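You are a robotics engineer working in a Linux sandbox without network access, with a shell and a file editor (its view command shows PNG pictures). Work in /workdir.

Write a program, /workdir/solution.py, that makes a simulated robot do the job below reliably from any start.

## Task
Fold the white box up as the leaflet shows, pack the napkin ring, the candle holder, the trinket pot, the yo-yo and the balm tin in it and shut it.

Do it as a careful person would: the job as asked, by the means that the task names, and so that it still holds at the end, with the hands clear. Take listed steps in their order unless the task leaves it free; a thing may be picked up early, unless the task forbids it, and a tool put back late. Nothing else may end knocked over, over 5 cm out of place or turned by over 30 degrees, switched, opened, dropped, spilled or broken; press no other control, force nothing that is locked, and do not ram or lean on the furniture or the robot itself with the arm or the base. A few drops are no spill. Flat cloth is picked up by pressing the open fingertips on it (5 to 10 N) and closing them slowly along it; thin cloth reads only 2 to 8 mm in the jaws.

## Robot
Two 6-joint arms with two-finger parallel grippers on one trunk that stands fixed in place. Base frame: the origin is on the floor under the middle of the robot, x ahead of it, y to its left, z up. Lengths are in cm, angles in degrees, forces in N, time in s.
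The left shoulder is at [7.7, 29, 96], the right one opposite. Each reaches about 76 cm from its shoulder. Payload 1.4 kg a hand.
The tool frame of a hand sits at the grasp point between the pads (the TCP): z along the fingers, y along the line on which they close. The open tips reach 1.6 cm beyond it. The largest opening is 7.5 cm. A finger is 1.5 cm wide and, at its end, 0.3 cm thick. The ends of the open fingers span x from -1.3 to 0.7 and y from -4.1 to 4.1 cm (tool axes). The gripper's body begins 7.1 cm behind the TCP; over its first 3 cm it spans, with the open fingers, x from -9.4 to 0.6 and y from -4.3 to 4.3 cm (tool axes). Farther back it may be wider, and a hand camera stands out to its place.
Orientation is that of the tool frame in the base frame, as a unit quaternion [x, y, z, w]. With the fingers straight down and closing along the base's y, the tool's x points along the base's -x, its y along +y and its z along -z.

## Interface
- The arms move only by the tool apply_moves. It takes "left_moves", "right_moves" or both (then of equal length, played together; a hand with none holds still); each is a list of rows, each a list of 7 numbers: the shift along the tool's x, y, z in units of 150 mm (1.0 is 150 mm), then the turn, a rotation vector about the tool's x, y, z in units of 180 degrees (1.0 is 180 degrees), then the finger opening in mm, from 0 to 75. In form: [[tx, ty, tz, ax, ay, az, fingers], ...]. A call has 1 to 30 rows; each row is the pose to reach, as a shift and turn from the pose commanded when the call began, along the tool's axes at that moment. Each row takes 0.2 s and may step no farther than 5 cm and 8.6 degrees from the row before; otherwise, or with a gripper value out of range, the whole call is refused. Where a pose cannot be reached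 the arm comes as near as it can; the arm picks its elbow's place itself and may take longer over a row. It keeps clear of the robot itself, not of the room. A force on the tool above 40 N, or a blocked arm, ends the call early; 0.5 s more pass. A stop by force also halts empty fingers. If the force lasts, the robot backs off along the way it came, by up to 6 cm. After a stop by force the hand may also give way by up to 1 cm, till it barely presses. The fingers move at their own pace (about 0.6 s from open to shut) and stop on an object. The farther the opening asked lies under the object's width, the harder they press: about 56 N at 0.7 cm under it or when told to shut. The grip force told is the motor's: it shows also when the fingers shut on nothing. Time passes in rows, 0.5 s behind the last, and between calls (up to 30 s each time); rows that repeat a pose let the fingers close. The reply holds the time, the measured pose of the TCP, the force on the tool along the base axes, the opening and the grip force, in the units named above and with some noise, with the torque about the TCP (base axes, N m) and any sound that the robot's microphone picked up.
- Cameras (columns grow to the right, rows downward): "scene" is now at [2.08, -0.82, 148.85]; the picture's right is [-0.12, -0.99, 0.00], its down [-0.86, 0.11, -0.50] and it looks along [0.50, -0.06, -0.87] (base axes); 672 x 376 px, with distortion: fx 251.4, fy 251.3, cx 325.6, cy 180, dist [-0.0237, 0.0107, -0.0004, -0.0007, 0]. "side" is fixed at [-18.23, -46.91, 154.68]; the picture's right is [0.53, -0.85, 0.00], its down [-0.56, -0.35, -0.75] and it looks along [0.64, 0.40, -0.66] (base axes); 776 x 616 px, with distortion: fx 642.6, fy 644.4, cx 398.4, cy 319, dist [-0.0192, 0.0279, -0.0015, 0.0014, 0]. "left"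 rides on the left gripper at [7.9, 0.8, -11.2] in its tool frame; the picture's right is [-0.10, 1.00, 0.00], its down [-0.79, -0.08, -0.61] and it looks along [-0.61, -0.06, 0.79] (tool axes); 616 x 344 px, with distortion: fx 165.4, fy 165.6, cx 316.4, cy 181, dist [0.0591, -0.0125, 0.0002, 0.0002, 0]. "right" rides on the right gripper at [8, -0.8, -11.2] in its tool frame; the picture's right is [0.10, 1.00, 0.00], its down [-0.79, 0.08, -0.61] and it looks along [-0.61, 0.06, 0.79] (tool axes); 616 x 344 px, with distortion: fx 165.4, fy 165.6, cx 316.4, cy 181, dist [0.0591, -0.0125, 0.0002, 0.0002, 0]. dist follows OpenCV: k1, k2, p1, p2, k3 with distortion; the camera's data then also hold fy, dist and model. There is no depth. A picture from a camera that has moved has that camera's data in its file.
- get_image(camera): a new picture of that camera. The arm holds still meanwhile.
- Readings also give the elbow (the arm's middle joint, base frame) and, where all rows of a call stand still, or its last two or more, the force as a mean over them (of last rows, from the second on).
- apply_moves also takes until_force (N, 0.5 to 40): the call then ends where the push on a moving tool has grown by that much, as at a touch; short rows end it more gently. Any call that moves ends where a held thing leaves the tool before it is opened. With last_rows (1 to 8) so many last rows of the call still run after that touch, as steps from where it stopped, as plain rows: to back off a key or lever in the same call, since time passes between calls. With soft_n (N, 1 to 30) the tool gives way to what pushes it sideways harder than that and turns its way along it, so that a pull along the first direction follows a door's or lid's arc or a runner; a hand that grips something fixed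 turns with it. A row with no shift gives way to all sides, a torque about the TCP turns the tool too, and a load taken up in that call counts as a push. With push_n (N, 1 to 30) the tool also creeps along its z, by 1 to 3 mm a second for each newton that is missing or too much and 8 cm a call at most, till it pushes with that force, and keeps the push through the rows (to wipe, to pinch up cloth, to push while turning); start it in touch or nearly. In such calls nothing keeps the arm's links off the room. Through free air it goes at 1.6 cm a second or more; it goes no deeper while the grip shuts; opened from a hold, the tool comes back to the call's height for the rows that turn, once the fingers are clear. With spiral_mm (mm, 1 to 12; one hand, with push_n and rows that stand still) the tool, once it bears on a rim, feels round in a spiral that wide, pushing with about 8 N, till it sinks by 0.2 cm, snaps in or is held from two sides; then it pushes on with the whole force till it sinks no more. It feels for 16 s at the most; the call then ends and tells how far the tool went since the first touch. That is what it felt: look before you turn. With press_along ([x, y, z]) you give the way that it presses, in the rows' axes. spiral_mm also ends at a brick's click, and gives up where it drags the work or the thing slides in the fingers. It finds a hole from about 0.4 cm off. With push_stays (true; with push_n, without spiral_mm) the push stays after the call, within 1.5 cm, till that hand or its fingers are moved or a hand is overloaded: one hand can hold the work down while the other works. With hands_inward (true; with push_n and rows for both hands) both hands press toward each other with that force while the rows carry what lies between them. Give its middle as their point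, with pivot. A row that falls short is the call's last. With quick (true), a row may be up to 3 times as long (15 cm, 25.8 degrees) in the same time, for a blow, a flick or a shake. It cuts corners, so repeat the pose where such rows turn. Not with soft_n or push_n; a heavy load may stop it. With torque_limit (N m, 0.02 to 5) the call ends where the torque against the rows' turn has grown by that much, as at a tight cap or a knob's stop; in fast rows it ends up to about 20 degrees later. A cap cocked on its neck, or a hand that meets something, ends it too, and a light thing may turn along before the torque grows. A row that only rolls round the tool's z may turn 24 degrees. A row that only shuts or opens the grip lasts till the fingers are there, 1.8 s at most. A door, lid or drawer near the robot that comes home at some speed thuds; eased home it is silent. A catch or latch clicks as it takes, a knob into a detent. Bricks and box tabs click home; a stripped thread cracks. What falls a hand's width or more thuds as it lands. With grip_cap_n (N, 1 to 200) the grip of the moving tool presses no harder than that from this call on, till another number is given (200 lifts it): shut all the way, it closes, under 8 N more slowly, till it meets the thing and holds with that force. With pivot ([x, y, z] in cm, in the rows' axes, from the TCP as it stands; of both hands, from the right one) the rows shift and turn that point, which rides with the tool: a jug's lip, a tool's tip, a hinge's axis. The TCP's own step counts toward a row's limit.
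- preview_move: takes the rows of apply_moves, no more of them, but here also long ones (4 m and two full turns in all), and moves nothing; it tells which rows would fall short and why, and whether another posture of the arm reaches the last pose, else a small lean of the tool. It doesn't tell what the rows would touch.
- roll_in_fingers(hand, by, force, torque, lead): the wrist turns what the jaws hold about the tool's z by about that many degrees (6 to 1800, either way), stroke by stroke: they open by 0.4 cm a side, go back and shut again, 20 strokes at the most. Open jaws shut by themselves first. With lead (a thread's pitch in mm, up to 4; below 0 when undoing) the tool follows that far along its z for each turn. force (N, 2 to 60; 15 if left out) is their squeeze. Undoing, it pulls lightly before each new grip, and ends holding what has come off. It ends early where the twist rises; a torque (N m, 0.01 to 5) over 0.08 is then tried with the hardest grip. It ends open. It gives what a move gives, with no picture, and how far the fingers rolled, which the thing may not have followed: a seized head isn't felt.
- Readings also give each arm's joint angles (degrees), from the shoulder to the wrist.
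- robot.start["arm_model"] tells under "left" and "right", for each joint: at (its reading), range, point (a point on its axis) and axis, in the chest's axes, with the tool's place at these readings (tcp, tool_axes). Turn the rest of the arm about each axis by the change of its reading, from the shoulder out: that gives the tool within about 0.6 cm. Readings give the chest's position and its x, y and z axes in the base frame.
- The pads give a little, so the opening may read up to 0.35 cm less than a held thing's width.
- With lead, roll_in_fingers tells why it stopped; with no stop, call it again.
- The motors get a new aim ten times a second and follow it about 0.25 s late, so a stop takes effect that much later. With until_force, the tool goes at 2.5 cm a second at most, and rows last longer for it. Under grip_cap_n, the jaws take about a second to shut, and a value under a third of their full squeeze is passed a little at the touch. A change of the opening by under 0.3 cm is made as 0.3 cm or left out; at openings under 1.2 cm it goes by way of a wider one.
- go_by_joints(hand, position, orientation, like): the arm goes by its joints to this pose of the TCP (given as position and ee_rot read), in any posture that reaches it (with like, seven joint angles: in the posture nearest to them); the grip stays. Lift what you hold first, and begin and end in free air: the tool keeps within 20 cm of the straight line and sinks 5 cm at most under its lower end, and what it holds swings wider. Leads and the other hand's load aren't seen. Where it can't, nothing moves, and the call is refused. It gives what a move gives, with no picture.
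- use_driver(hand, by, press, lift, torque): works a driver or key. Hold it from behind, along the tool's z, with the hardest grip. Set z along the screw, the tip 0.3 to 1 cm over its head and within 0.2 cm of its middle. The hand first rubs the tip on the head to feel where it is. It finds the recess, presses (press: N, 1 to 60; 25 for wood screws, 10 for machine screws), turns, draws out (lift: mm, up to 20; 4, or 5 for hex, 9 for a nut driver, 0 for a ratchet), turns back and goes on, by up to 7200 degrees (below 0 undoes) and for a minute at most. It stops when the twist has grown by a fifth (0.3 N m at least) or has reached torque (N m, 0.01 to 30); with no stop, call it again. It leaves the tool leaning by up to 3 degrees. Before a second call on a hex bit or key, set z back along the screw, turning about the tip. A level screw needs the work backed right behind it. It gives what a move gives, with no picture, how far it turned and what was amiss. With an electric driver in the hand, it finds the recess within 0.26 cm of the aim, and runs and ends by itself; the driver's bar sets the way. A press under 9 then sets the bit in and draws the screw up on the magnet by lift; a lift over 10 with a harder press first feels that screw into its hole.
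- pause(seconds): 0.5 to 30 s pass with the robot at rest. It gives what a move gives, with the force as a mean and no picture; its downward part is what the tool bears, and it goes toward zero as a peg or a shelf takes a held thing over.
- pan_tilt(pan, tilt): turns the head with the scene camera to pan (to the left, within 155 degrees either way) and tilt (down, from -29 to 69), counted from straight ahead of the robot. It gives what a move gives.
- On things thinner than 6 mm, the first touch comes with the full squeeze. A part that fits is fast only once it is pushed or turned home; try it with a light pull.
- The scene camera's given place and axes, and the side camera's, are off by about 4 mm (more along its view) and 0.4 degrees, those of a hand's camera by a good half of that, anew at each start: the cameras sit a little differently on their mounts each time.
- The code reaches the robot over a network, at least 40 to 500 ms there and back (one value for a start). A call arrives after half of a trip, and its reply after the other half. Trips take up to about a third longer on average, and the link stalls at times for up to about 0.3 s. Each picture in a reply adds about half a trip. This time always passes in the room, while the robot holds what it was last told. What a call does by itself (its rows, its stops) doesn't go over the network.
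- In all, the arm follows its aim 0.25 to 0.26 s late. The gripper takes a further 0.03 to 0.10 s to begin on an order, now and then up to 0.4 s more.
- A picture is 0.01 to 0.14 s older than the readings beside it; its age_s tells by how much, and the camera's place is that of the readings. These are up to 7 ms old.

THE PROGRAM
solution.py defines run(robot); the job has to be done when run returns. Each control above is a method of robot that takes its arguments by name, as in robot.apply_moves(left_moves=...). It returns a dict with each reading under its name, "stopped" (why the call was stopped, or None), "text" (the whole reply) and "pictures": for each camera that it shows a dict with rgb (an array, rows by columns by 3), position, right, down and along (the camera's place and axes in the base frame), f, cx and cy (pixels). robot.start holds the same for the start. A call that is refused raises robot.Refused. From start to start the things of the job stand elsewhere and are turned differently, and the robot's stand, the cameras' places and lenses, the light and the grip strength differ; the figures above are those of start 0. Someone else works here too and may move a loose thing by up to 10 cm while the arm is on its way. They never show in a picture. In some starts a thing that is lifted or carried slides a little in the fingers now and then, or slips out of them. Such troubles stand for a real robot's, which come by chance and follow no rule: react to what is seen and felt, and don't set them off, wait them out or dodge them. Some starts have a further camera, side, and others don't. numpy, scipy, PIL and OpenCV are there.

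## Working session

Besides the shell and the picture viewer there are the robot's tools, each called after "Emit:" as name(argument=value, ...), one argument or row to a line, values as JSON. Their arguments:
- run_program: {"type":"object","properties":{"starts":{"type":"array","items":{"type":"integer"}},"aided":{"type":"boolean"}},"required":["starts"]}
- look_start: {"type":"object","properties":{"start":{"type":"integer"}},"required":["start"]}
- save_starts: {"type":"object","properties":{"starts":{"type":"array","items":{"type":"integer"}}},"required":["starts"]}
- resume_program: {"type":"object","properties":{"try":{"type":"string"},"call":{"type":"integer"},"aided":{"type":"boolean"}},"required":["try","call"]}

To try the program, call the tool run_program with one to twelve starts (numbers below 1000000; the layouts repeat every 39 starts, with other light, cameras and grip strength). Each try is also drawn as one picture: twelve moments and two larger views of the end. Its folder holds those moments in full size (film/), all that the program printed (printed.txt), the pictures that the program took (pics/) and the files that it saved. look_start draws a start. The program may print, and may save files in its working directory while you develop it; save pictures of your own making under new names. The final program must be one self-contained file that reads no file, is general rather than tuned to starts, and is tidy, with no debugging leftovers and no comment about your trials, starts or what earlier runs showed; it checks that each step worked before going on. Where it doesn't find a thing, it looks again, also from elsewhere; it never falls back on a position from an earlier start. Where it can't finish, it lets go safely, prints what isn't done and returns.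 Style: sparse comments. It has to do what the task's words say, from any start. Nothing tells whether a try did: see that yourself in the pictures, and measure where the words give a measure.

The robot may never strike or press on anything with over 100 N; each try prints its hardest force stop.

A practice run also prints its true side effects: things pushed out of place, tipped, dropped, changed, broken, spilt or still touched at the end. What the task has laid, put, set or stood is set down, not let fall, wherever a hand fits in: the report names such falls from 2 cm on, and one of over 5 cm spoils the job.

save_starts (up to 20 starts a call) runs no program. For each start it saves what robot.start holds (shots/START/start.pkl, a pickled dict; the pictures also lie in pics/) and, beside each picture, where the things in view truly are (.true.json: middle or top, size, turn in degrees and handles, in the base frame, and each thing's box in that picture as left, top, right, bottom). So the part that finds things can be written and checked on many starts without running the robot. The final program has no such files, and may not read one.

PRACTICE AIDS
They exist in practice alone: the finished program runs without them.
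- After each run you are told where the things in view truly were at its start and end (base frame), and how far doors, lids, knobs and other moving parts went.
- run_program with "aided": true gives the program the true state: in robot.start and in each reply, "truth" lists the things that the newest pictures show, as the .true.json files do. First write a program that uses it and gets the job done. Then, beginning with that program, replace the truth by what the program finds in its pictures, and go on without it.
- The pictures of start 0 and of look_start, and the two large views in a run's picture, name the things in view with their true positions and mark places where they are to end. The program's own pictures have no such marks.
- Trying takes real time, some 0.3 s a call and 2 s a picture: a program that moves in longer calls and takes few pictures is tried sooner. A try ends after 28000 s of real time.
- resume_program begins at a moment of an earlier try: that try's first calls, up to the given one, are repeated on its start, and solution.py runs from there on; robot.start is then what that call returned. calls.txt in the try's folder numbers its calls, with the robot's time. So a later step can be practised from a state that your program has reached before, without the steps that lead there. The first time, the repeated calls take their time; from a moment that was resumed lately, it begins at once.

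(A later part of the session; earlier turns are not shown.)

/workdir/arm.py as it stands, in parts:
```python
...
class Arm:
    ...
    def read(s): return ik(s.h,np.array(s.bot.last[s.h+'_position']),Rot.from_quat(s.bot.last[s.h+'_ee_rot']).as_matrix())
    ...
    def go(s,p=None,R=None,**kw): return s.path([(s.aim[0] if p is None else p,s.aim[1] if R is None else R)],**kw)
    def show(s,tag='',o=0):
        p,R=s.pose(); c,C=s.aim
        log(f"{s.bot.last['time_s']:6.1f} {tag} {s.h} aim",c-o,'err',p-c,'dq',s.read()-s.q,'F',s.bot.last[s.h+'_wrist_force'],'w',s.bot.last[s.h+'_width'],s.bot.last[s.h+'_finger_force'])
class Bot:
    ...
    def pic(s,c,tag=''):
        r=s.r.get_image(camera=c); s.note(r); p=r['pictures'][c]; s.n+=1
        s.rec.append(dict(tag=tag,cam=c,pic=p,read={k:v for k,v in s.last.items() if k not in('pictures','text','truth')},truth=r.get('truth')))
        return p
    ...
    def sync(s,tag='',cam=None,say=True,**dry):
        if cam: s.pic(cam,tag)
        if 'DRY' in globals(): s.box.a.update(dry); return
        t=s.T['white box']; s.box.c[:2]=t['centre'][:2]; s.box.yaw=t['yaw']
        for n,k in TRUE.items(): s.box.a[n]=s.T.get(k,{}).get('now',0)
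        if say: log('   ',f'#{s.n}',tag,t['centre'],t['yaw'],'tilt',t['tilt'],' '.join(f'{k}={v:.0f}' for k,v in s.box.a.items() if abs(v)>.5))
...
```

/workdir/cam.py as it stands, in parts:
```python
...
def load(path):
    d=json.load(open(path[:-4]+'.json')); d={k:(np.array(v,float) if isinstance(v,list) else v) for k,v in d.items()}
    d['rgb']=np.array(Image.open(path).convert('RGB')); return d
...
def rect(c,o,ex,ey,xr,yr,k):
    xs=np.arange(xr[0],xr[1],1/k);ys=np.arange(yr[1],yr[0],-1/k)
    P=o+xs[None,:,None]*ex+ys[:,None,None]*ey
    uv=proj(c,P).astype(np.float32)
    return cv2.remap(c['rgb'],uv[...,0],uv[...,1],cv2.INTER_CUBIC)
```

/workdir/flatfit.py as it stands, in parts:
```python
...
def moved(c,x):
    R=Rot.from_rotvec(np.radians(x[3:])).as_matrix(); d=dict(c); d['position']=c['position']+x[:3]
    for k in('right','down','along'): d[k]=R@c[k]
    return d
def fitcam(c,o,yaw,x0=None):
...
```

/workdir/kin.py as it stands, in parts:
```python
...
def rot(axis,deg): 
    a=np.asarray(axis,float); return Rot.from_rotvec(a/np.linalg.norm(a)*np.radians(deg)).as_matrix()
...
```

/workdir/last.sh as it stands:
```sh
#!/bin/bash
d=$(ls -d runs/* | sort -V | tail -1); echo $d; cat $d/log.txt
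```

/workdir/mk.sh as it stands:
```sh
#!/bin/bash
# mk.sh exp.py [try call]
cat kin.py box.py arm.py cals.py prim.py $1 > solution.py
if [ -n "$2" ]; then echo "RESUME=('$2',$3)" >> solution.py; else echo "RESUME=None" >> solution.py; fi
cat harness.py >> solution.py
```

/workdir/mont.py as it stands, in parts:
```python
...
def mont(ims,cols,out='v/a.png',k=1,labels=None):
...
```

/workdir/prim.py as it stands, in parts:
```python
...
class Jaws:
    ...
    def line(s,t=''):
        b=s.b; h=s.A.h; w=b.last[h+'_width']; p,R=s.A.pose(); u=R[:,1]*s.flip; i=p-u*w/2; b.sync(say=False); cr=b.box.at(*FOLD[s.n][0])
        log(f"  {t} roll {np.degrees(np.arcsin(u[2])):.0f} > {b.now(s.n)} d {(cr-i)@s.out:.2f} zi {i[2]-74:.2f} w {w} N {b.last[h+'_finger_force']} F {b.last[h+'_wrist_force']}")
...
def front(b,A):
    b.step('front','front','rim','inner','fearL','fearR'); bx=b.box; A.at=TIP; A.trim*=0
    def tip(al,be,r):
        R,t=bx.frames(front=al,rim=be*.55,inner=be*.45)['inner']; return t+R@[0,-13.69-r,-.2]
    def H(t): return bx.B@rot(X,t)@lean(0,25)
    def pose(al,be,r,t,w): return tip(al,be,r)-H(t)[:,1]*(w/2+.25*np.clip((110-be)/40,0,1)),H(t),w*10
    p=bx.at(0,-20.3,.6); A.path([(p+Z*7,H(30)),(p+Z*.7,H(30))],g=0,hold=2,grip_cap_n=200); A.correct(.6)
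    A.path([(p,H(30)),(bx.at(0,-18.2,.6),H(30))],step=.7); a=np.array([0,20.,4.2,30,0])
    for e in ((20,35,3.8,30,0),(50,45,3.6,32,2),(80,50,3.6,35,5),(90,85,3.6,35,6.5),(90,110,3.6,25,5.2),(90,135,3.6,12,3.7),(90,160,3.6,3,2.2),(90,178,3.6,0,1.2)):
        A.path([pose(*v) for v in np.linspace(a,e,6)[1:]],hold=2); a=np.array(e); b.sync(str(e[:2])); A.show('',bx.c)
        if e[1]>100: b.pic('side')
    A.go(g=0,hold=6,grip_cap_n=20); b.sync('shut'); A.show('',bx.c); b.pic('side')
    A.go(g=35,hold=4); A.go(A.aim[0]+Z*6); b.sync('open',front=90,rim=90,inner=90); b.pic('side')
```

```bash
cd /workdir && cat col.py dry.py harness.py flatfit.py model.py cam.py tr.py mont.py; cat runs/028_start28/log.txt
```

```text
# offline clearance check (dev only)
import numpy as np
from scipy.spatial import cKDTree
exec(open('/workdir/kin.py').read()); exec(open('/workdir/box.py').read())
def grid(*r,k=.7): return np.stack(np.meshgrid(*[np.linspace(a,b,max(2,int(np.ceil((b-a)/k))+1)) for a,b in r]),-1).reshape(-1,len(r))
def shell(*r,k=1.):
    P=grid(*r,k=k); r=np.array(r); return P[(np.isclose(P,r[:,0])|np.isclose(P,r[:,1])).any(1)]
def finger():
    P=[]
    for h in np.arange(0,8.8,.5):
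        t=np.interp(h,[0,2.2,7.1],[.3,.9,2.7]); P+=[[x,y,1.6-h] for x in np.arange(.7,max(-9.1,-.55-1.2*h),-.6) for y in(0,t)]
    return np.array(P)
FING=finger(); BODY=shell((-9.4,.6),(-4.3,4.3),(-10.1,-7.1))
def tube(a,b,r):
    a,b=np.array(a,float),np.array(b,float); d=unit(b-a); u=unit(np.cross(d,[.3,.5,.8])); v=np.cross(d,u)
    return np.array([a+d*t+r*(u*np.cos(f)+v*np.sin(f)) for t in np.arange(0,np.linalg.norm(b-a)+.5,1.5) for f in np.arange(0,6.28,.52)])
MOTOR=tube((-4.4,0,-10),(-4.4,0,-20),3.3)
SELF=[(0,.8,.3,5),(1,8.2,7.1,2.9),(2,1.5,.5,3),(3,-3.5,-5.8,6.7),(3,8.8,-12,1),(0,-23.8,1.6,9.3),(0,-5.5,-.7,4),(1,5.8,6.7,3.1),(2,-4.5,-2.4,3.6)]; SPH={}
SR=np.array([v[3] for v in SELF]); SK=np.array([v[0]==3 for v in SELF])
def hand(h,p,R,w,q):
    s=SIDE[h]; cam=np.r_[shell((-1.5,1.5),(-1.5,1.5),(-1.5,1.5))+[8.4,.8*s,-12],tube((0,0,-14),(8,.8*s,-12.5),.6)]
    F=FING+[0,w/2,0]; P=fk(h,q,True)[2]
    parts={'fing':np.r_[F,F*[1,-1,1]],'body':np.r_[BODY,MOTOR],'cam':cam}
    parts={k:v@R.T+p for k,v in parts.items()}; off=p-fk(h,q)[0]
    A=rot(Z,-s*q[0])@rot(Y,q[1]+q[2]-90); W=A@rot(Y,q[3]); V=W@rot(Z,s*(q[4]-90))
    parts['arm']=np.r_[tube(P[2],P[3],3.3),tube(P[1],P[2],3.5),tube(P[3],P[3]+W[:,2]*9,3)]+off
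    F=[(A,P[2]+off),(W,P[2]+off),(V,P[3]+off),(R,p)]; SPH[h]=np.array([F[k][1]+F[k][0]@[x,0,z] for k,x,z,r in SELF])
    return parts
def inside(poly,pts):
    poly=np.array(poly); r=np.zeros(len(pts),bool)
    for a,b in zip(poly,np.roll(poly,-1,0)):
        if a[1]!=b[1]: r^=((a[1]>pts[:,1])!=(b[1]>pts[:,1]))&(pts[:,0]<a[0]+(pts[:,1]-a[1])*(b[0]-a[0])/(b[1]-a[1]))
    return r
PP={}
for n,v in PANELS.items():
    p=np.array(v[3]); g=grid(*zip(p.min(0)+.01,p.max(0)-.01),k=.5); g=g[inside(p,g)]; PP[n]=np.c_[g,0*g[:,0]]
def check(H,box,ignore,out,moving):
    def note(k,d,what): 
        if d<out.get(k,(9,))[0]: out[k]=(round(float(d),1),what)
    A={h:np.concatenate(list(H[h].values())) for h in H}
    if np.linalg.norm(H['left']['fing'][0]-H['right']['fing'][0])<45:
        t=cKDTree(A['right'])
        for k,P in H['left'].items(): note('hands',t.query(P,distance_upper_bound=9)[0].min(),'L'+k)
    note('self',(np.linalg.norm(SPH['left'][:,None]-SPH['right'][None],axis=2)-SR[:,None]-SR[None]+50*(SK[:,None]&SK[None])).min(),'')
    F=box.frames(); T={n:cKDTree(PP[n]@F[n][0].T+F[n][1]) for n in PANELS if n not in ignore and abs(F[n][0][2,2])<.99 or n not in ignore and (PP[n][0]@F[n][0].T+F[n][1])[2]>75}
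    for h in moving:
        for k,P in H[h].items():
            d=np.maximum(0,np.c_[P[:,0]-17.3,abs(P[:,1])-45.5,abs(P[:,2]-86.5)-3]); note('plat',np.linalg.norm(d,axis=1).min(),h[0]+k)
            if k!='fing': note('table',P[:,2].min()-74,h[0]+k)
            for n,t in T.items(): note('box',t.query(P,distance_upper_bound=4)[0].min()-.15,h[0]+k+'/'+n)
import sys,pickle,os,copy,numpy as np
from scipy.spatial.transform import Rotation as Rot
import tr,col
s=int(sys.argv[1]); src=open('solution.py').read(); ONLY=sys.argv[2] if len(sys.argv)>2 else None
OUT={}
class Fake:
    class Refused(Exception): pass
    def __init__(f):
        f.start=tr.start(s); f.start['truth']=list(tr.truth(s).values())
        f.now=dict(f.start); f.now.pop('truth',0); f.pics=tr.start(s)['pictures']
    def apply_moves(f,**kw):
        r=dict(f.now); r['stopped']=None; b=G['BOT']; P={}
        for h in('left','right'):
            rows=kw.get(h+'_moves'); R=Rot.from_quat(r[h+'_ee_rot']); p=np.array(r[h+'_position'])
            if not rows: P[h]=None; continue
            assert len(rows)<=30
            A=np.array([[0]*7]+rows); assert np.linalg.norm(np.diff(A[:,:3],axis=0),axis=1).max()*15<=5,'step'
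            Q=Rot.from_rotvec(A[:,3:6]*np.pi); assert np.degrees((Q[:-1].inv()*Q[1:]).magnitude()).max()<=8.6,'turn'
            P[h]=[(p+R.apply(a[:3]*15),(R*q).as_matrix(),a[6]/10) for a,q in zip(A[1:],Q[1:])]
            r[h+'_position']=list(P[h][-1][0]); r[h+'_ee_rot']=list((R*Q[-1]).as_quat()); r[h+'_width']=A[-1,6]/10; n=len(rows)
        if ONLY is not None and b.tag.startswith(tuple(ONLY.split(','))):
            o=OUT.setdefault(b.tag,{})
            for i in range(n-1,-1,-2):
                H={}
                for a in(b.L,b.R):
                    q,w=(b.chunk[a.h][i][7:],b.chunk[a.h][i][6]/10) if P[a.h] else (a.q,a.g/10)
                    m=min((q-col.LIM[:,0]).min(),(col.LIM[:,1]-q).min())
                    if P[a.h] and m<o.get('lim',(99,))[0]: o['lim']=(round(float(m)),a.h[0]+str(np.minimum(q-col.LIM[:,0],col.LIM[:,1]-q).argmin()+1))
                    p,R=col.fk(a.h,q+a.off); H[a.h]=col.hand(a.h,p+a.shift,R,w,q+a.off)
                col.check(H,b.box,b.touch,o,[h for h in P if P[h]])
        r['time_s']+=n*.2+.8; f.now=r; return r
    def get_image(f,camera): return dict(f.now,pictures={camera:f.pics.get(camera)})
    def pause(f,seconds): return f.now
    def pan_tilt(f,**k): return f.now
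os.makedirs('/tmp/dry',exist_ok=True); os.chdir('/tmp/dry'); G={'DRY':1}; exec(compile(src,'/workdir/solution.py','exec'),G); G['RESUME']=None; f=Fake(); G['run'](f)
t=open('log.txt').read()
for k,o in OUT.items(): print(f'{k:14}',' '.join(f'{a} {d}({w})' for a,(d,w) in o.items() if d<(12 if a=='lim' else 3)))
print('dry ok, t=',round(f.now['time_s'])) if 'Traceback' not in t else print('\n'.join(l for l in t.splitlines() if '^^' not in l and '~~' not in l and 'def ' not in l)[-1000:])
class Tape:
    """dev only: records replies, and replays the first ones of an earlier try"""
    def __init__(s,robot):
        s.r=robot; s.Refused=robot.Refused; s.tape=[]; s.old=[]
        if RESUME: s.old=pickle.load(open(f'/workdir/runs/{RESUME[0]}/tape.pkl','rb'))[:RESUME[1]+1]
        s.start=s.old[0][2] if s.old else robot.start; s.tape.append(('start',{},s.start))
    def __getattr__(s,name):
        def call(**kw):
            n=len(s.tape)
            if n<len(s.old):
                assert s.old[n][0]==name,(n,name,s.old[n][0]); r=s.old[n][2]
                for k,v in kw.items():
                    if k.endswith('moves') and (np.shape(v)!=np.shape(s.old[n][1].get(k)) or abs(np.array(v)-s.old[n][1][k]).max()>.004): log('REPLAY DIFFERS',n)
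            else: r=getattr(s.r,name)(**kw)
            s.tape.append((name,kw,r)); return r
        return call
_run=run
def run(robot):
    t=Tape(robot)
    try: _run(t)
    except Exception:
        import traceback; log(traceback.format_exc()); print('CRASH')
    pickle.dump(t.tape,open('tape.pkl','wb'))
exec(open('kin.py').read()); exec(open('model.py').read())
from scipy.optimize import least_squares
from cam import rect
import pickle
def inside(poly,pts):
    poly=np.array(poly); r=np.zeros(len(pts),bool)
    for a,b in zip(poly,np.roll(poly,-1,0)):
        if a[1]!=b[1]: r^=((a[1]>pts[:,1])!=(b[1]>pts[:,1]))&(pts[:,0]<a[0]+(pts[:,1]-a[1])*(b[0]-a[0])/(b[1]-a[1]))
    return r
def outline():
    P=[];N=[]
    for n,(_,_,_,poly) in PANELS.items():
        poly=np.array(poly)
        for a,b in zip(poly,np.roll(poly,-1,0)):
            L=np.linalg.norm(b-a)
            if L<.5: continue
            for t in np.arange(.2,L-.19,.3): P.append(a+(b-a)*t/L); N.append([(b-a)[1]/L,-(b-a)[0]/L])
    P=np.array(P);N=np.array(N); k=np.ones(len(P),bool)
    for n,v in PANELS.items(): k&=~inside(v[3],P+N*.5)
    return P[k],N[k]
def moved(c,x):
    R=Rot.from_rotvec(np.radians(x[3:])).as_matrix(); d=dict(c); d['position']=c['position']+x[:3]
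    for k in('right','down','along'): d[k]=R@c[k]
    return d
def fitcam(c,o,yaw,x0=None):
    P,N=outline(); R=rot(Z,yaw); W=np.c_[P,0*P[:,0]]@R.T+o; WN=np.c_[N,0*N[:,0]]@R.T
    g=cv2.GaussianBlur(c['rgb'][...,2].astype(np.float32),(0,0),.7); x=np.zeros(6) if x0 is None else x0; H,Wd=g.shape
    for rad in [25,18,10,6,3,2,2]:
        d=moved(c,x); uv=proj(d,W); T=np.cross(WN,Z); t=proj(d,W+.05*T)-uv; n=np.c_[-t[:,1],t[:,0]]; n/=np.linalg.norm(n,axis=1)[:,None]
        n*=np.sign(np.sum(n*(proj(d,W+.05*WN)-uv),1))[:,None]
        Q=(W-d['position']); ok=(uv[:,0]>3)&(uv[:,0]<Wd-4)&(uv[:,1]>3)&(uv[:,1]<H-4)&(Q@d['along']>.38*np.linalg.norm(Q,axis=1))
        s=np.arange(-rad-3,rad+3.01,.25); pts=uv[:,None]+s[None,:,None]*n[:,None]
        I=map_coordinates(g,[pts[...,1],pts[...,0]],order=1,mode='nearest'); G=I[:,:-8]-I[:,8:]; sm=s[4:-4]
        j=G[:,8:-8].argmax(1)+8; i=np.arange(len(j)); ok&=G[i,j]>30
        rr=map_coordinates(c['rgb'][...,0].astype(float),[(uv+(sm[j]+4)[:,None]*n)[:,1],(uv+(sm[j]+4)[:,None]*n)[:,0]],order=1,mode='nearest'); ok&=rr>70
        w=np.clip(np.stack([G[i,j+k] for k in range(-4,5)],1)-.6*G[i,j][:,None],0,None); off=sm[j]+.25*(w@np.arange(-4,5))/(w.sum(1)+1e-9)
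        tgt=uv+off[:,None]*n
        f=lambda x:np.r_[np.sum((proj(moved(c,x),W[ok])-tgt[ok])*n[ok],1),x[:3]*.3,x[3:]*.1]
        x=least_squares(f,x,loss='cauchy',f_scale=max(.5,rad/5)).x
    r=f(x)[:-6]
    return x,np.median(abs(r)),ok.sum()
if __name__=='__main__':
    np.set_printoptions(precision=2,suppress=True,linewidth=170)
    from mont import *
    log=pickle.load(open('runs/004_start18/log.pkl','rb')); ims=[]
    o=np.array([43.16,14.33,74.3])
    for e in log:
        if e['tag']=='leaflet' or e['cam']=='side': continue
        c=e['pic']; x,m,n=fitcam(c,o,-.1); h=e['cam']
        p=np.array(e['read'][h+'_position']); R=Rot.from_quat(e['read'][h+'_ee_rot']).as_matrix(); D=Rot.from_rotvec(np.radians(x[3:])).as_matrix()
        tip=p+R[:,2]*1.6; dt=c['position']+x[:3]+D@(tip-c['position'])-tip
        print(h,p,'cam',x[:3],'rot',x[3:],'tool',R.T@x[3:],'tip',dt,'tool',R.T@dt,round(m,2),n)
        d=moved(c,x); im=rect(d,o,rot(Z,-.1)@X,rot(Z,-.1)@Y,(-14,14),(-20,33),24).copy()
        for v in PANELS.values(): cv2.polylines(im,[np.round((np.array(v[3])*[1,-1]+[14,33])*24).astype(np.int32)],True,(255,0,0),1)
        ims.append(im)
    mont([ims[0],ims[7],ims[10]],3)
import cv2
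from scipy.ndimage import map_coordinates
CARD = 0.3
def whole(half): return half + [(-x, y) for x, y in half[::-1]]
def build_panels():
    # name: parent, point on the crease, crease axis, outline in the flat blank
    P = {
        'floor': (None, None, None, whole([(7.65, -7.9), (7.65, 7.9)])),
        'front': ('floor', (0, -7.9), -X, whole([(7.75, -13.02), (7.75, -7.9)])),
        'rim': ('front', (0, -13.02), -X, whole([(7.4, -13.69), (7.4, -13.02)])),
        'inner': ('rim', (0, -13.69), -X, whole([(2.4, -18.75), (2.6, -19.03), (5.75, -19.03), (5.95, -18.75), (7.15, -18.75), (7.4, -13.69)])),
        'back': ('floor', (0, 7.9), X, whole([(7.65, 7.9), (7.65, 13.02)])),
        'lid': ('back', (0, 13.02), X, whole([(7.2, 13.02), (7.2, 27.8)])),
        'flap': ('lid', (0, 27.8), X, whole([(6.85, 27.8), (5.6, 32.05)])),
    }
    for s, n in ((-1, 'L'), (1, 'R')):
        m = lambda pts: [(s * x, y) for x, y in pts][::s]
        P['side' + n] = ('floor', (s * 7.65, 0), -s * Y, m([(7.65, -7.57), (12.77, -7.57), (12.77, 7.57), (7.65, 7.57)]))
        P['fear' + n] = ('side' + n, (0, -7.57), -X, m([(7.95, -13.65), (11.6, -13.65), (12.6, -11.7), (12.6, -7.57), (7.95, -7.57)]))
        P['bear' + n] = ('side' + n, (0, 7.57), X, m([(7.95, 7.57), (12.6, 7.57), (12.6, 11.5), (11.6, 13.45), (7.95, 13.45)]))
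        P['wing' + n] = ('lid', (s * 7.2, 0), -s * Y, m([(7.2, 13.7), (8.3, 14.1), (9.6, 15.1), (10.7, 16.6), (11.5, 18.2), (11.5, 25.5), (7.2, 27.2)]))
    return P
PANELS = build_panels()
def proj(c,P):
    Q=(np.asarray(P,float)-c['position'])@np.array([c['right'],c['down'],c['along']]).T
    x,y=Q[...,0]/Q[...,2],Q[...,1]/Q[...,2]; k1,k2,p1,p2,k3=c['dist']; r=x*x+y*y; d=1+k1*r+k2*r*r+k3*r**3
    return np.stack([c['f']*(x*d+2*p1*x*y+p2*(r+2*x*x))+c['cx'],c['fy']*(y*d+p1*(r+2*y*y)+2*p2*x*y)+c['cy']],-1)
import numpy as np, cv2, json
from PIL import Image
def load(path):
    d=json.load(open(path[:-4]+'.json')); d={k:(np.array(v,float) if isinstance(v,list) else v) for k,v in d.items()}
    d['rgb']=np.array(Image.open(path).convert('RGB')); return d
def proj(c,P):
    X=(np.asarray(P,float)-c['position'])@np.array([c['right'],c['down'],c['along']]).T
    x,y=X[...,0]/X[...,2],X[...,1]/X[...,2]; k1,k2,p1,p2,k3=c['dist']; r=x*x+y*y; d=1+k1*r+k2*r*r+k3*r**3
    return np.stack([c['f']*(x*d+2*p1*x*y+p2*(r+2*x*x))+c['cx'],c['fy']*(y*d+p1*(r+2*y*y)+2*p2*x*y)+c['cy']],-1)
def rect(c,o,ex,ey,xr,yr,k):
    xs=np.arange(xr[0],xr[1],1/k);ys=np.arange(yr[1],yr[0],-1/k)
    P=o+xs[None,:,None]*ex+ys[:,None,None]*ey
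    uv=proj(c,P).astype(np.float32)
    return cv2.remap(c['rgb'],uv[...,0],uv[...,1],cv2.INTER_CUBIC)
import json,pickle,numpy as np
def truth(s):
    T={}
    for c in ['scene','left','right','side']:
        try: d=json.load(open(f'/workdir/shots/{s}/pics/000_{c}.true.json'))
        except: continue
        for t in d['things']: T.setdefault(t['name'],t)
    return T
def start(s): return pickle.load(open(f'/workdir/shots/{s}/start.pkl','rb'))
import sys,glob
from PIL import Image, ImageDraw
def mont(ims,cols,out='v/a.png',k=1,labels=None):
    ims=[Image.open(i) if isinstance(i,str) else (i if isinstance(i,Image.Image) else Image.fromarray(i)) for i in ims]
    ims=[i.resize((int(i.width*k),int(i.height*k)),Image.LANCZOS) for i in ims]
    w=max(i.width for i in ims);h=max(i.height for i in ims)
    W=Image.new('RGB',(w*cols,h*((len(ims)+cols-1)//cols)))
    for j,i in enumerate(ims):
        W.paste(i,(w*(j%cols),h*(j//cols)))
        if labels: ImageDraw.Draw(W).text((w*(j%cols)+3,h*(j//cols)+2),str(labels[j]),fill=(255,255,0))
    W.save(out)
== drag #0
    #8 dragged [38.3, 17.9, 74.1] 3.0 tilt 0 
== pry inner #8
  shut roll -3 > 0.6 d 0.01 zi 0.00 w 4.71 N 11.4 F [3.8, -2.2, 21.6]
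    #18 pried 44 [38.3, 17.7, 74.2] 3.0 tilt 0 inner=18
== pry sideR #19
  shut roll -3 > 0.2 d 0.24 zi -0.11 w 5.21 N 12.4 F [-2.0, 1.5, 16.4]
    #28 pried 30 [37.8, 17.8, 74.2] 3.0 tilt 0 inner=18 sideR=8
  shut roll -3 > 7.9 d 0.30 zi -0.11 w 5.19 N 8.1 F [-0.1, 0.5, 17.7]
    #38 pried 44 [37.8, 17.9, 74.1] 3.0 tilt 0 inner=18 sideR=24
== pry sideL #38
  shut roll -2 > 0.1 d -0.44 zi -0.00 w 4.82 N 11.8 F [-1.6, -2.2, 16.9]
    #48 pried 44 [37.8, 17.9, 74.1] 3.0 tilt 0 inner=18 sideL=19 sideR=24
== hold #49
 103.8 holds right aim [ 4.1  -1.79  0.3 ] err [-0.49 -0.21 -0.79] dq [-0.04  0.64  0.48 -0.31 -0.69  0.72] F [-4.7, -7.4, 27.7] w 0.0 37.2
== sweep sideL #52
  50 > 39.9 lag 0.49 dz -0.17 F [-2.2, -1.4, -6.4]
  72 > 55.8 lag 0.81 dz -0.28 F [-0.9, -0.4, -2.1]
  95 > 91.5 lag -0.41 dz -0.02 F [-4.8, -0.4, 2.2]
  125 > 127.6 lag -0.70 dz -0.02 F [-6.2, 0.7, 2.1]
  150 > 150.9 lag -0.41 dz -0.04 F [-8.2, 3.1, 15.4]
  165 > 161.9 lag 0.03 dz -0.16 F [-14.8, 5.2, 30.9]
    #61 swept [38.2, 18.3, 74.1] 2.0 tilt 0 inner=18 sideL=87 fearL=-39 bearL=-39 sideR=24
== unhold #63
== hold #65
 134.8 holds right aim [-2.93 -2.1   0.3 ] err [-0.38 -0.27 -0.56] dq [-0.    0.3   0.75 -0.52 -0.37  0.49] F [-3.3, -6.2, 27.5] w 0.0 36.9
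== sweep sideR #68
  50 > 41.8 lag 0.76 dz -0.10 F [-4.4, -0.1, 0.3]
  72 > 59.4 lag 1.02 dz -0.18 F [11.4, 0.5, 4.1]
  95 > 112.2 lag -1.16 dz -0.13 F [9.3, -0.7, -1.6]
  125 > 139.0 lag -1.31 dz -0.09 F [6.3, 1.6, 3.6]
  150 > 151.1 lag -0.67 dz 0.17 F [6.5, 2.1, 13.3]
  165 > 161.4 lag -0.62 dz 0.16 F [4.1, 4.5, 22.2]
    #77 swept [38.4, 18.7, 74.1] 2.0 tilt 0 inner=18 sideL=87 fearL=-39 bearL=-39 sideR=89 fearR=-39 bearR=-39
== to ears #77
== unhold #79
== hold #81
 164.9 holds right aim [ 0.19 -5.5   0.3 ] err [-0.35 -0.46 -0.61] dq [-0.18  0.15  1.11 -0.54 -0.37  0.32] F [-3.2, -7.5, 27.6] w 0.0 36.6
== ear bearL #84
  40 > 42.7 side 88.8 [-1.9, 1.3, -2.4]
  100 > 99.3 side 85.2 [2.1, 1.4, -2.2]
  140 > 141.5 side 82.6 [3.0, 1.9, -3.4]
  pinch > 165.5 side 87.8 [1.9, 0.8, -1.0] 1.45 1.1
    #90 ear [38.6, 19.0, 74.1] 2.0 tilt 0 inner=18 sideL=88 fearL=-39 bearL=89 sideR=89 fearR=-39 bearR=-39
== ear bearR #90
  !! {} stopped in row 12 (left hand): the force on the tool passed its limit at 43 N (the readings are from after the stop); the commanded pose is now the measured one
  40 > 36.9 side 82.9 [3.7, 2.4, -3.1]
  100 > 105.3 side 84.9 [-1.1, 1.5, -2.6]
  140 > 137.1 side 82.5 [-1.6, 0.4, 1.4]
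  pinch > 166.3 side 90.3 [0.9, 0.1, 2.9] 1.45 0.7
    #96 ear [38.1, 19.3, 74.2] 5.0 tilt 0 front=1 inner=18 sideL=87 fearL=-39 bearL=89 sideR=89 fearR=-38 bearR=89
== swap #96
== unhold #97
== hold #99
 206.8 holds left aim [-0.32  3.69  0.3 ] err [-0.88  0.04 -0.06] dq [ 0.19 -0.37  0.63  1.14  0.3  -0.03] F [0.5, -0.4, 19.0] w 0.0 38.5
== ear fearL #102
  40 > 16.5 side 89.1 [-7.8, -7.4, 8.4]
  100 > 78.1 side 92.0 [-4.5, -5.1, 2.0]
  140 > 141.1 side 78.6 [-2.6, -5.3, 2.2]
  pinch > 166.2 side 86.1 [4.6, 3.9, -2.7] 1.43 0.1
    #108 ear [38.6, 19.5, 74.1] 8.0 tilt 0 inner=18 sideL=88 fearL=88 bearL=88 sideR=89 fearR=-38 bearR=89
== ear fearR #108
  40 > 32.2 side 89.5 [6.8, 2.1, -0.2]
  100 > 97.9 side 85.4 [-5.8, -5.1, 1.7]
  140 > 137.8 side 79.4 [-7.7, -5.6, 1.5]
  pinch > 165.3 side 91.3 [-7.3, -5.8, -0.3] 1.54 0.1
    #114 ear [38.3, 19.4, 74.1] 6.0 tilt 0 inner=18 sideL=88 fearL=88 bearL=88 sideR=90 fearR=91 bearR=89
== front #115
    #118 (20, 35) [38.3, 19.4, 74.1] 7.0 tilt 0 front=15 rim=8 inner=33 sideL=88 fearL=88 bearL=88 sideR=90 fearR=91 bearR=89
 249.3  right aim [  1.65 -15.7    5.2 ] err [-0.   -0.38 -0.48] dq [ 0.06  0.4  -0.14  0.65  1.05 -0.41] F [0.4, -2.2, -4.3] w 0.0 40.0
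    #119 (50, 45) [38.3, 19.4, 74.1] 7.0 tilt 0 front=40 rim=14 inner=47 sideL=88 fearL=88 bearL=88 sideR=90 fearR=91 bearR=89
 251.5  right aim [  1.5  -12.22   7.66] err [-0.18 -0.52 -0.54] dq [ 0.11  0.28 -0.36  1.79  1.07 -0.64] F [-5.5, -6.3, 2.8] w 1.98 0.1
    #120 (80, 50) [38.3, 19.4, 74.1] 7.0 tilt 0 front=86 rim=9 inner=39 sideL=88 fearL=89 bearL=88 sideR=90 fearR=90 bearR=89
 253.7  right aim [ 1.06 -8.61  7.14] err [ 0.01  0.06 -0.25] dq [ 0.13  0.48 -0.47  0.32  0.22 -0.22] F [-5.1, -4.7, 3.3] w 5.06 0.7
    #121 (90, 85) [38.3, 19.4, 74.1] 7.0 tilt 0 front=90 rim=38 inner=52 sideL=88 fearL=90 bearL=88 sideR=90 fearR=90 bearR=89
 255.9  right aim [ 0.81 -6.58  4.29] err [ 0.14  0.19 -0.09] dq [ 0.11  0.35 -0.04 -0.86  0.27  0.08] F [-3.8, -4.8, 4.2] w 6.51 0.1
    #122 (90, 110) [38.3, 19.4, 74.1] 7.0 tilt 0 front=90 rim=49 inner=57 sideL=88 fearL=90 bearL=88 sideR=90 fearR=90 bearR=89
 258.0  right aim [ 0.76 -6.18  3.46] err [0.38 0.41 0.18] dq [ 0.04  0.26 -0.34 -1.04  0.24  0.28] F [-3.8, -5.9, 4.7] w 5.17 1.3
    #124 (90, 135) [38.3, 19.4, 74.1] 7.0 tilt 0 front=90 rim=62 inner=72 sideL=88 fearL=90 bearL=88 sideR=90 fearR=90 bearR=89
 260.5  right aim [ 0.78 -6.33  2.66] err [0.43 0.17 0.1 ] dq [ 0.12  0.26 -0.51 -0.4   1.07 -0.11] F [-0.4, -3.8, 6.3] w 3.67 1.2
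  !! {} stopped in row 6 (right hand): the held thing left the tool; the commanded pose is now the measured one
    #126 (90, 160) [38.3, 19.4, 74.1] 7.0 tilt 0 front=89 rim=70 inner=93 sideL=88 fearL=90 bearL=88 sideR=90 fearR=90 bearR=89
 263.3  right aim [ 1.42 -6.94  2.  ] err [0. 0. 0.] dq [0. 0. 0. 0. 0. 0.] F [3.2, 5.7, 2.1] w 2.11 1.8
  !! {} stopped in row 6 (right hand): the held thing left the tool; the commanded pose is now the measured one
    #128 (90, 178) [38.3, 19.4, 74.1] 6.0 tilt 0 front=90 rim=70 inner=107 sideL=88 fearL=90 bearL=88 sideR=90 fearR=90 bearR=89
 265.9  right aim [ 1.4  -7.39  1.9 ] err [0. 0. 0.] dq [0. 0. 0. 0. 0. 0.] F [-0.4, -0.1, -0.1] w 1.14 3.2
    #130 shut [38.3, 19.4, 74.2] 6.0 tilt 1 front=90 rim=69 inner=111 sideL=88 fearL=90 bearL=88 sideR=90 fearR=90 bearR=89
 268.5  right aim [ 1.4  -7.39  1.9 ] err [ 0.06 -0.09  0.13] dq [-0.06  0.17 -0.7   0.86  0.09 -0.14] F [-4.8, -7.9, -0.5] w 0.86 33.8
    #133 open [38.4, 18.9, 74.2] 6.0 tilt 0 front=52 rim=39 inner=63 sideL=88 fearL=89 bearL=88 sideR=90 fearR=90 bearR=89
```

View /workdir/v/a.png

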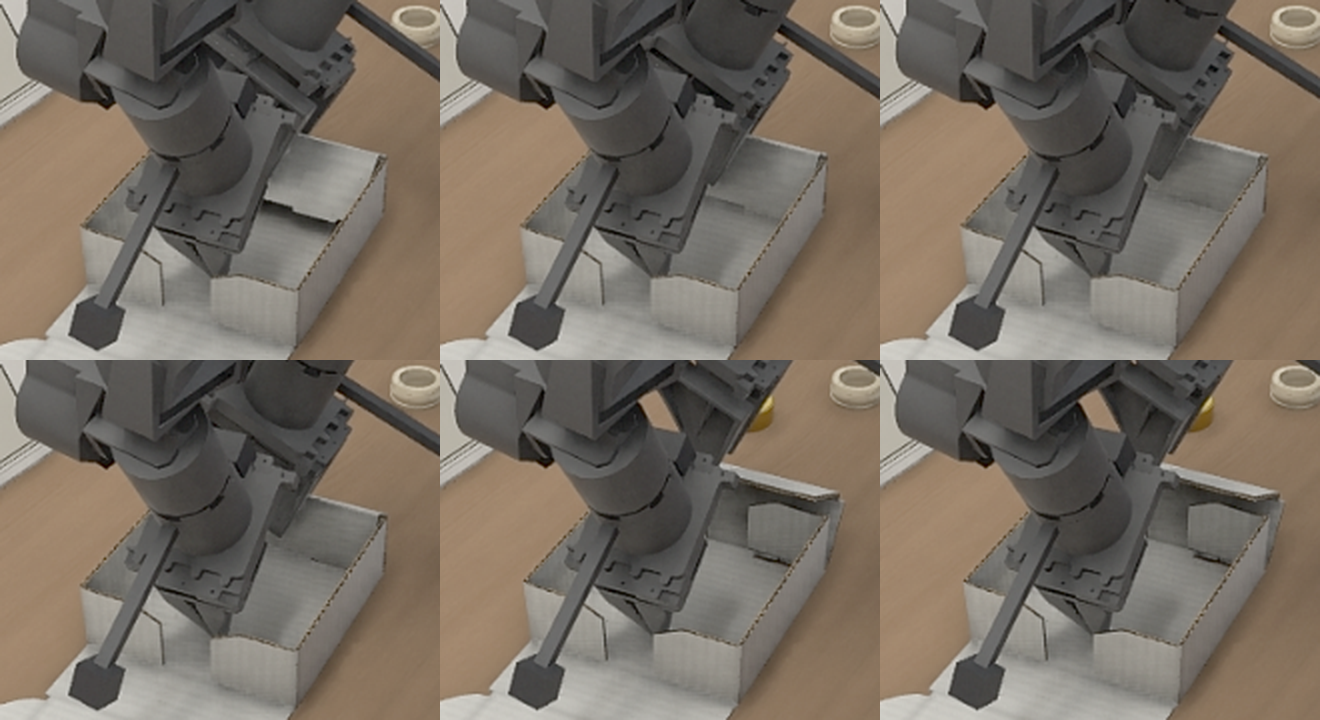

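```bash
cd /workdir && python3 - <<'E'
import pickle
t=pickle.load(open('runs/028_start28/tape.pkl','rb'))
for i in range(124,len(t)): print(i,t[i][0],t[i][2].get('right_width'))
r=t[130][2]
for x in r['truth']: print(x)
print(r['text'][:1500])
E
tail -15 runs/028_start28/calls.txt
```

```text
124 apply_moves 3.67
125 get_image None
126 apply_moves 2.11
127 get_image None
128 apply_moves 1.14
129 get_image None
130 apply_moves 0.86
131 get_image None
132 apply_moves 3.48
133 apply_moves 3.45
134 get_image None
135 get_image None
{'name': 'white box', 'centre': [38.3, 19.4, 74.2], 'size': [15.3, 15.8, 0.3], 'yaw': 6.0, 'tilt': 1, 'foot_top_z': [74.0, 74.4]}
{'name': 'napkin ring', 'centre': [40.8, -13.0, 75.0], 'size': [4.6, 4.6, 2.0], 'yaw': -77.0, 'tilt': 0, 'foot_top_z': [74.0, 76.0]}
{'name': 'white box inside', 'top': [38.3, 19.6, 74.4], 'size': [12.6, 12.1], 'yaw': 6.0}
{'name': 'candle holder', 'centre': [39.6, -25.4, 75.0], 'size': [5.4, 5.4, 2.1], 'yaw': 97.0, 'tilt': 0, 'foot_top_z': [74.0, 76.1]}
{'name': 'trinket pot', 'centre': [32.2, -9.9, 75.1], 'size': [4.4, 4.4, 2.2], 'yaw': 38.0, 'tilt': 0, 'foot_top_z': [74.0, 76.2]}
{'name': 'yo-yo', 'centre': [55.7, -17.6, 75.1], 'size': [5.0, 5.0, 2.2], 'yaw': -125.0, 'tilt': 0, 'foot_top_z': [74.0, 76.2]}
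{'name': 'balm tin', 'centre': [47.3, -5.2, 74.9], 'size': [4.8, 4.8, 1.9], 'yaw': -77.0, 'tilt': 0, 'foot_top_z': [74.0, 75.9]}
{'name': 'white box inner wall', 'centre': [39.1, 12.2, 77.1], 'handles': [[39.1, 12.2, 75.4]], 'moves': 'turns', 'axis': [-0.99, -0.11, 0.0], 'pivot': [39.1, 12.2, 79.6], 'now': 111.3, 'shut_open': [90.0, 0.0]}
{'name': 'white box front wall', 'centre': [39.2, 11.6, 76.9], 'moves': 'turns', 'axis': [-0.99, -0.11, 0.0], 'pivot': [39.2, 11.5, 74.3], 'now': 90.0, 'shut_open': [90.0, 0.0]}
{'name': 'white box wall top', 'centre': [39.2, 11.9, 79.5], 'moves': 'turns', 'axis': [-0.99, -0.11, 0.0], 'pivot': [39.2, 11.6, 79.4], 'now': 68.7, 'shut_open': [90.0, 0.0]}
{'name': 'white box left front ear', 'centre': [34.4, 11.3, 76.9], 'handles': [[36.7, 11.6, 76.0]], 'moves': 'turns', 'axis': [-0.03, 0.01, 1.0], 'pivot': [31.5, 11.0, 76.9], 'now': 89.6, 'shut_open': [90.0, 0.0]}
{'name': 'white box right front ear', 'centre': [43.9, 12.4, 76.9], 'handles': [[41.6, 12.1, 76.4]], 'moves': 'turns', 'axis': [0.0, -0.01, -1.0], 'pivot': [46.8, 12.8, 76.9], 'now': 89.6, 'shut_open': [90.0, 0.0]}
{'name': 'white box left back ear', 'centre': [32.6, 26.5, 76.8], 'handles': [[34.8, 26.8, 75.8]], 'moves': 'turns', 'axis': [0.03, -0.01, -1.0], 'pivot': [29.8, 26.1, 76.8], 'now': 88.0, 'shut_open': [90.0, 0.0]}
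{'name': 'white box right back ear', 'centre': [42.2, 27.5, 76.7], 'handles': [[40.0, 27.3, 76.3]], 'moves': 'turns', 'axis': [0.0, 0.01, 1.0], 'pivot': [45.1, 27.8, 76.8], 'now': 88.9, 'shut_open': [90.0, 0.0]}
{'name': 'white box back wall', 'centre': [37.1, 29.8, 74.1], 'moves': 'turns', 'axis': [0.99, 0.11, 0.0], 'pivot': [37.4, 27.3, 74.1], 'now': 0.5, 'shut_open': [90.0, 0.0]}
{'name': 'white box left side', 'centre': [30.6, 18.5, 76.8], 'moves': 'turns', 'axis': [-0.11, 0.99, -0.01], 'pivot': [30.7, 18.5, 74.2], 'now': 88.3, 'shut_open': [90.0, 0.0]}
time_s: 268.5
left_position: [37.33, 23.37, 76.22]
left_ee_rot: [0.652, 0.706, -0.175, 0.216]
left_wrist_force: [-0.5, 0.3, 4.3]
left_mean force: [-0.67, 0.58, 4.57]
left_torque: [0.05, -0.02, 0.0]
left_width: 0.0
left_finger_force: 38.4
left_joint angles: [2.9, 26.3, 0.0, 128.8, 18.0, 58.4, -80.6]
left_elbow: [19.7, 29.29, 119.7]
right_position: [38.8, 12.07, 77.5]
right_ee_rot: [-0.075, 0.975, 0.032, 0.208]
right_wrist_force: [-4.8, -7.9, -0.5]
right_mean force: [-4.87, -7.29, -1.11]
right_torque: [-0.01, -0.21, -0.06]
right_width: 0.86
right_finger_force: 33.8
right_joint angles: [53.8, 59.1, 0.0, 63.5, 38.5, 105.4, 42.3]
right_elbow: [20.6, -10.1, 109.6]
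right joints allow a turn about the tool's z of: [70.0, -160.0]
chest position: [-0.0, -0.0, 96.0]
chest axes: [[1.0, 0.0, 0.0001], [0.0, 1.0, 0.0], [-0.0001, 0.0, 1.0]]
head pan, tilt: [-8.4, 61.4]
stops so far: 1, the hardest at 43 N
121 255.9 s apply_moves
122 258.0 s apply_moves
123 258.2 s get_image
124 260.5 s apply_moves
125 260.8 s get_image
126 263.3 s apply_moves
127 263.5 s get_image
128 265.9 s apply_moves
129 266.2 s get_image
130 268.5 s apply_moves
131 268.7 s get_image
132 270.8 s apply_moves
133 272.0 s apply_moves
134 272.3 s get_image
135 272.6 s get_image
```

```bash
cd /workdir && python3 - <<'E'
s=open('prim.py').read()
s=s.replace("""A.go(g=0,hold=6,grip_cap_n=20); b.sync('shut'); A.show('',bx.c); b.pic('side')
""","""A.go(g=0,hold=6,grip_cap_n=20); b.sync('shut'); A.show('',bx.c)
    for k in range(4):
        A.go(A.aim[0]-Z*.3,hold=3); b.sync('down'); A.show('',bx.c)
    b.pic('side')
""")
open('prim.py','w').write(s)
E
./mk.sh e23.py 028_start28 130
```

```text
(no output)
```

Emit:
resume_program(
  try="028_start28",
  call=130,
  aided=true,
)

```text
start 28: the program ran to its end; ended at 280 s after 9 calls; force stops 0; side effects: none; picture: runs/029_start28/film.png
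truly, at the start (base frame, cm): white box middle [40.3, 21.9, 74.1], turned 8.0 degrees; napkin ring middle [40.8, -13.0, 75.0], turned -77.0 degrees; white box inside top [40.3, 22.1, 74.3], turned 8.0 degrees; candle holder middle [39.6, -25.4, 75.0], turned 97.0 degrees; trinket pot middle [32.2, -9.9, 75.1], turned 38.0 degrees; yo-yo middle [55.7, -17.6, 75.1], turned -125.0 degrees; balm tin middle [47.3, -5.2, 74.9], turned -77.0 degrees; white box left front ear middle [31.6, 10.2, 74.1], turned to -0.0 degrees (shut 90.0, open 0.0); white box left side middle [30.2, 20.6, 74.1], turned to -0.0 degrees (shut 90.0, open 0.0); white box front wall middle [41.7, 11.6, 74.1], turned to -0.0 degrees (shut 90.0, open 0.0); white box wall top middle [42.1, 8.7, 74.1], turned to -0.0 degrees (shut 90.0, open 0.0); white box inner wall middle [42.5, 5.9, 74.1], turned to -0.0 degrees (shut 90.0, open 0.0); white box left back ear middle [28.8, 30.9, 74.1], turned to 0.0 degrees (shut 90.0, open 0.0); white box back wall middle [38.9, 32.3, 74.1], turned to -0.0 degrees (shut 90.0, open 0.0); white box right front ear middle [51.8, 12.9, 74.1], turned to -0.0 degrees (shut 90.0, open 0.0); white box right side middle [50.4, 23.3, 74.1], turned to -0.0 degrees (shut 90.0, open 0.0)
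truly, at the end (base frame, cm): white box middle [38.2, 19.6, 74.1], turned 6.0 degrees; napkin ring middle [40.8, -13.0, 75.0], turned -77.0 degrees; white box inside top [38.2, 19.7, 74.3], turned 6.0 degrees; candle holder middle [39.6, -25.4, 75.0], turned 97.0 degrees; trinket pot middle [32.2, -9.9, 75.1], turned 38.0 degrees; yo-yo middle [55.7, -17.6, 75.1], turned -125.0 degrees; balm tin middle [47.3, -5.2, 74.9], turned -77.0 degrees; white box inner wall middle [39.1, 11.8, 79.8], turned to 67.0 degrees (shut 90.0, open 0.0); white box wall top middle [39.3, 9.3, 79.0], turned to 39.4 degrees (shut 90.0, open 0.0); white box left back ear middle [32.6, 26.7, 76.8], turned to 87.6 degrees (shut 90.0, open 0.0); white box front wall middle [39.2, 10.5, 76.4], turned to 61.4 degrees (shut 90.0, open 0.0); white box right back ear middle [42.2, 27.7, 76.7], turned to 88.6 degrees (shut 90.0, open 0.0); white box back wall middle [37.1, 30.0, 74.1], turned to 0.0 degrees (shut 90.0, open 0.0); white box left front ear middle [34.3, 11.4, 76.8], turned to 88.4 degrees (shut 90.0, open 0.0); white box right front ear middle [43.8, 12.5, 76.7], turned to 89.3 degrees (shut 90.0, open 0.0); white box left side middle [30.5, 18.7, 76.7], turned to 87.8 degrees (shut 90.0, open 0.0)
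truly, parts that move: white box left front ear turns from 90 (shut) to 0 (open) degrees: -0 at the start, -0 to 90.2 on the way, 88.4 at the end; white box left side turns from 90 (shut) to 0 (open) degrees: -0 at the start, -0 to 88.3 on the way, 87.8 at the end; white box front wall turns from 90 (shut) to 0 (open) degrees: -0 at the start, -0 to 90.5 on the way, 61.4 at the end; white box wall top turns from 90 (shut) to 0 (open) degrees: -0 at the start, -0 to 69.8 on the way, 39.4 at the end; white box inner wall turns from 90 (shut) to 0 (open) degrees: -0 at the start, -0 to 111.3 on the way, 67 at the end; white box left back ear turns from 90 (shut) to 0 (open) degrees: 0 at the start, 0 to 88 on the way, 87.6 at the end; white box back wall turns from 90 (shut) to 0 (open) degrees: -0 at the start, -0 to 3.9 on the way, 0 at the end; white box right front ear turns from 90 (shut) to 0 (open) degrees: -0 at the start, -0 to 90.8 on the way, 89.3 at the end
```

```bash
cd /workdir && ./last.sh | tail -14
```

```text
  !! {} stopped in row 6 (right hand): the held thing left the tool; the commanded pose is now the measured one
    #128 (90, 178) [38.3, 19.4, 74.1] 6.0 tilt 0 front=90 rim=70 inner=107 sideL=88 fearL=90 bearL=88 sideR=90 fearR=90 bearR=89
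 265.9  right aim [ 1.4  -7.39  1.9 ] err [0. 0. 0.] dq [0. 0. 0. 0. 0. 0.] F [-0.4, -0.1, -0.1] w 1.14 3.2
    #130 shut [38.3, 19.4, 74.2] 6.0 tilt 1 front=90 rim=69 inner=111 sideL=88 fearL=90 bearL=88 sideR=90 fearR=90 bearR=89
 268.5  right aim [ 1.4  -7.39  1.9 ] err [ 0.06 -0.09  0.13] dq [-0.06  0.17 -0.7   0.86  0.09 -0.14] F [-4.8, -7.9, -0.5] w 0.86 33.8
    #131 down [38.3, 19.4, 74.1] 7.0 tilt 0 front=90 rim=69 inner=111 sideL=88 fearL=90 bearL=88 sideR=90 fearR=90 bearR=89
 270.7  right aim [ 1.4  -7.39  1.6 ] err [ 0.03 -0.06  0.23] dq [-0.01 -0.1  -0.39  0.63  0.11 -0.24] F [2.2, 1.7, 4.5] w 0.86 32.8
    #132 down [38.3, 19.4, 74.1] 7.0 tilt 0 front=90 rim=69 inner=111 sideL=88 fearL=90 bearL=88 sideR=90 fearR=90 bearR=89
 272.2  right aim [ 1.4  -7.39  1.3 ] err [-0.   -0.09  0.46] dq [-0.   -0.43 -0.29  0.86  0.11 -0.23] F [2.4, 2.5, 9.8] w 0.86 33.7
    #133 down [38.3, 19.4, 74.1] 7.0 tilt 0 front=90 rim=69 inner=111 sideL=88 fearL=90 bearL=88 sideR=90 fearR=90 bearR=89
 273.8  right aim [ 1.4  -7.39  1.  ] err [-0.   -0.1   0.71] dq [-0.01 -0.71 -0.36  1.2   0.11 -0.24] F [0.8, 2.5, 11.9] w 0.86 33.5
    #134 down [38.3, 19.4, 74.1] 7.0 tilt 0 front=90 rim=69 inner=111 sideL=88 fearL=90 bearL=88 sideR=90 fearR=90 bearR=89
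 275.5  right aim [ 1.4  -7.39  0.7 ] err [-0.03 -0.09  0.95] dq [ 0.03 -0.97 -0.42  1.52  0.1  -0.32] F [-5.5, -8.3, 13.9] w 0.86 33.5
    #137 open [38.4, 19.0, 74.7] 6.0 tilt 4 front=81 rim=39 inner=70 back=4 sideL=88 fearL=89 bearL=88 sideR=90 fearR=89 bearR=89
```

```bash
cd /workdir && cat > an11.py <<'E'
exec(open('flatfit.py').read().split("if __name__")[0])
from mont import *
log=pickle.load(open('runs/004_start18/log.pkl','rb')); ims=[]
o=np.array([43.16,14.33,74.3]); S=[]
for e in log:
    if e['tag']=='leaflet' or e['cam']=='side': continue
    c=e['pic']; P=o+[4,-7.4,0]; d=min(np.linalg.norm(c['position']-(o+[s*4,-7.4,0])) for s in(-1,1)); S.append((d,e))
S.sort(key=lambda v:v[0])
for d,e in S[:4]:
    c=e['pic']; x,m,n=fitcam(c,o,-.1); dd=moved(c,x); print(e['cam'],round(d,1),np.round(dd['position']-o,1),m,n)
    k=70; im=rect(dd,o,rot(Z,-.1)@X,rot(Z,-.1)@Y,(-9,9),(-9.2,-6),k).copy()
    for y in(-7.9,-7.5,-7.0): 
        for x0 in range(0,im.shape[1],140): cv2.line(im,(x0,int((-6-y)*k)),(x0+20,int((-6-y)*k)),(255,0,0),1)
    ims.append(im)
mont(ims,1)
E
python3 an11.py
```

```text
left 15.3 [-9.1  0.2 12.3] 0.09740481417196611 217
left 16.8 [-14.5   0.3  11.5] 0.0698439444841374 267
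left 18.5 [-9.3 -5.8 17. ] 0.13065706412317046 286
left 18.8 [-5.1 -8.1 18.6] 0.13503064238034784 240
```

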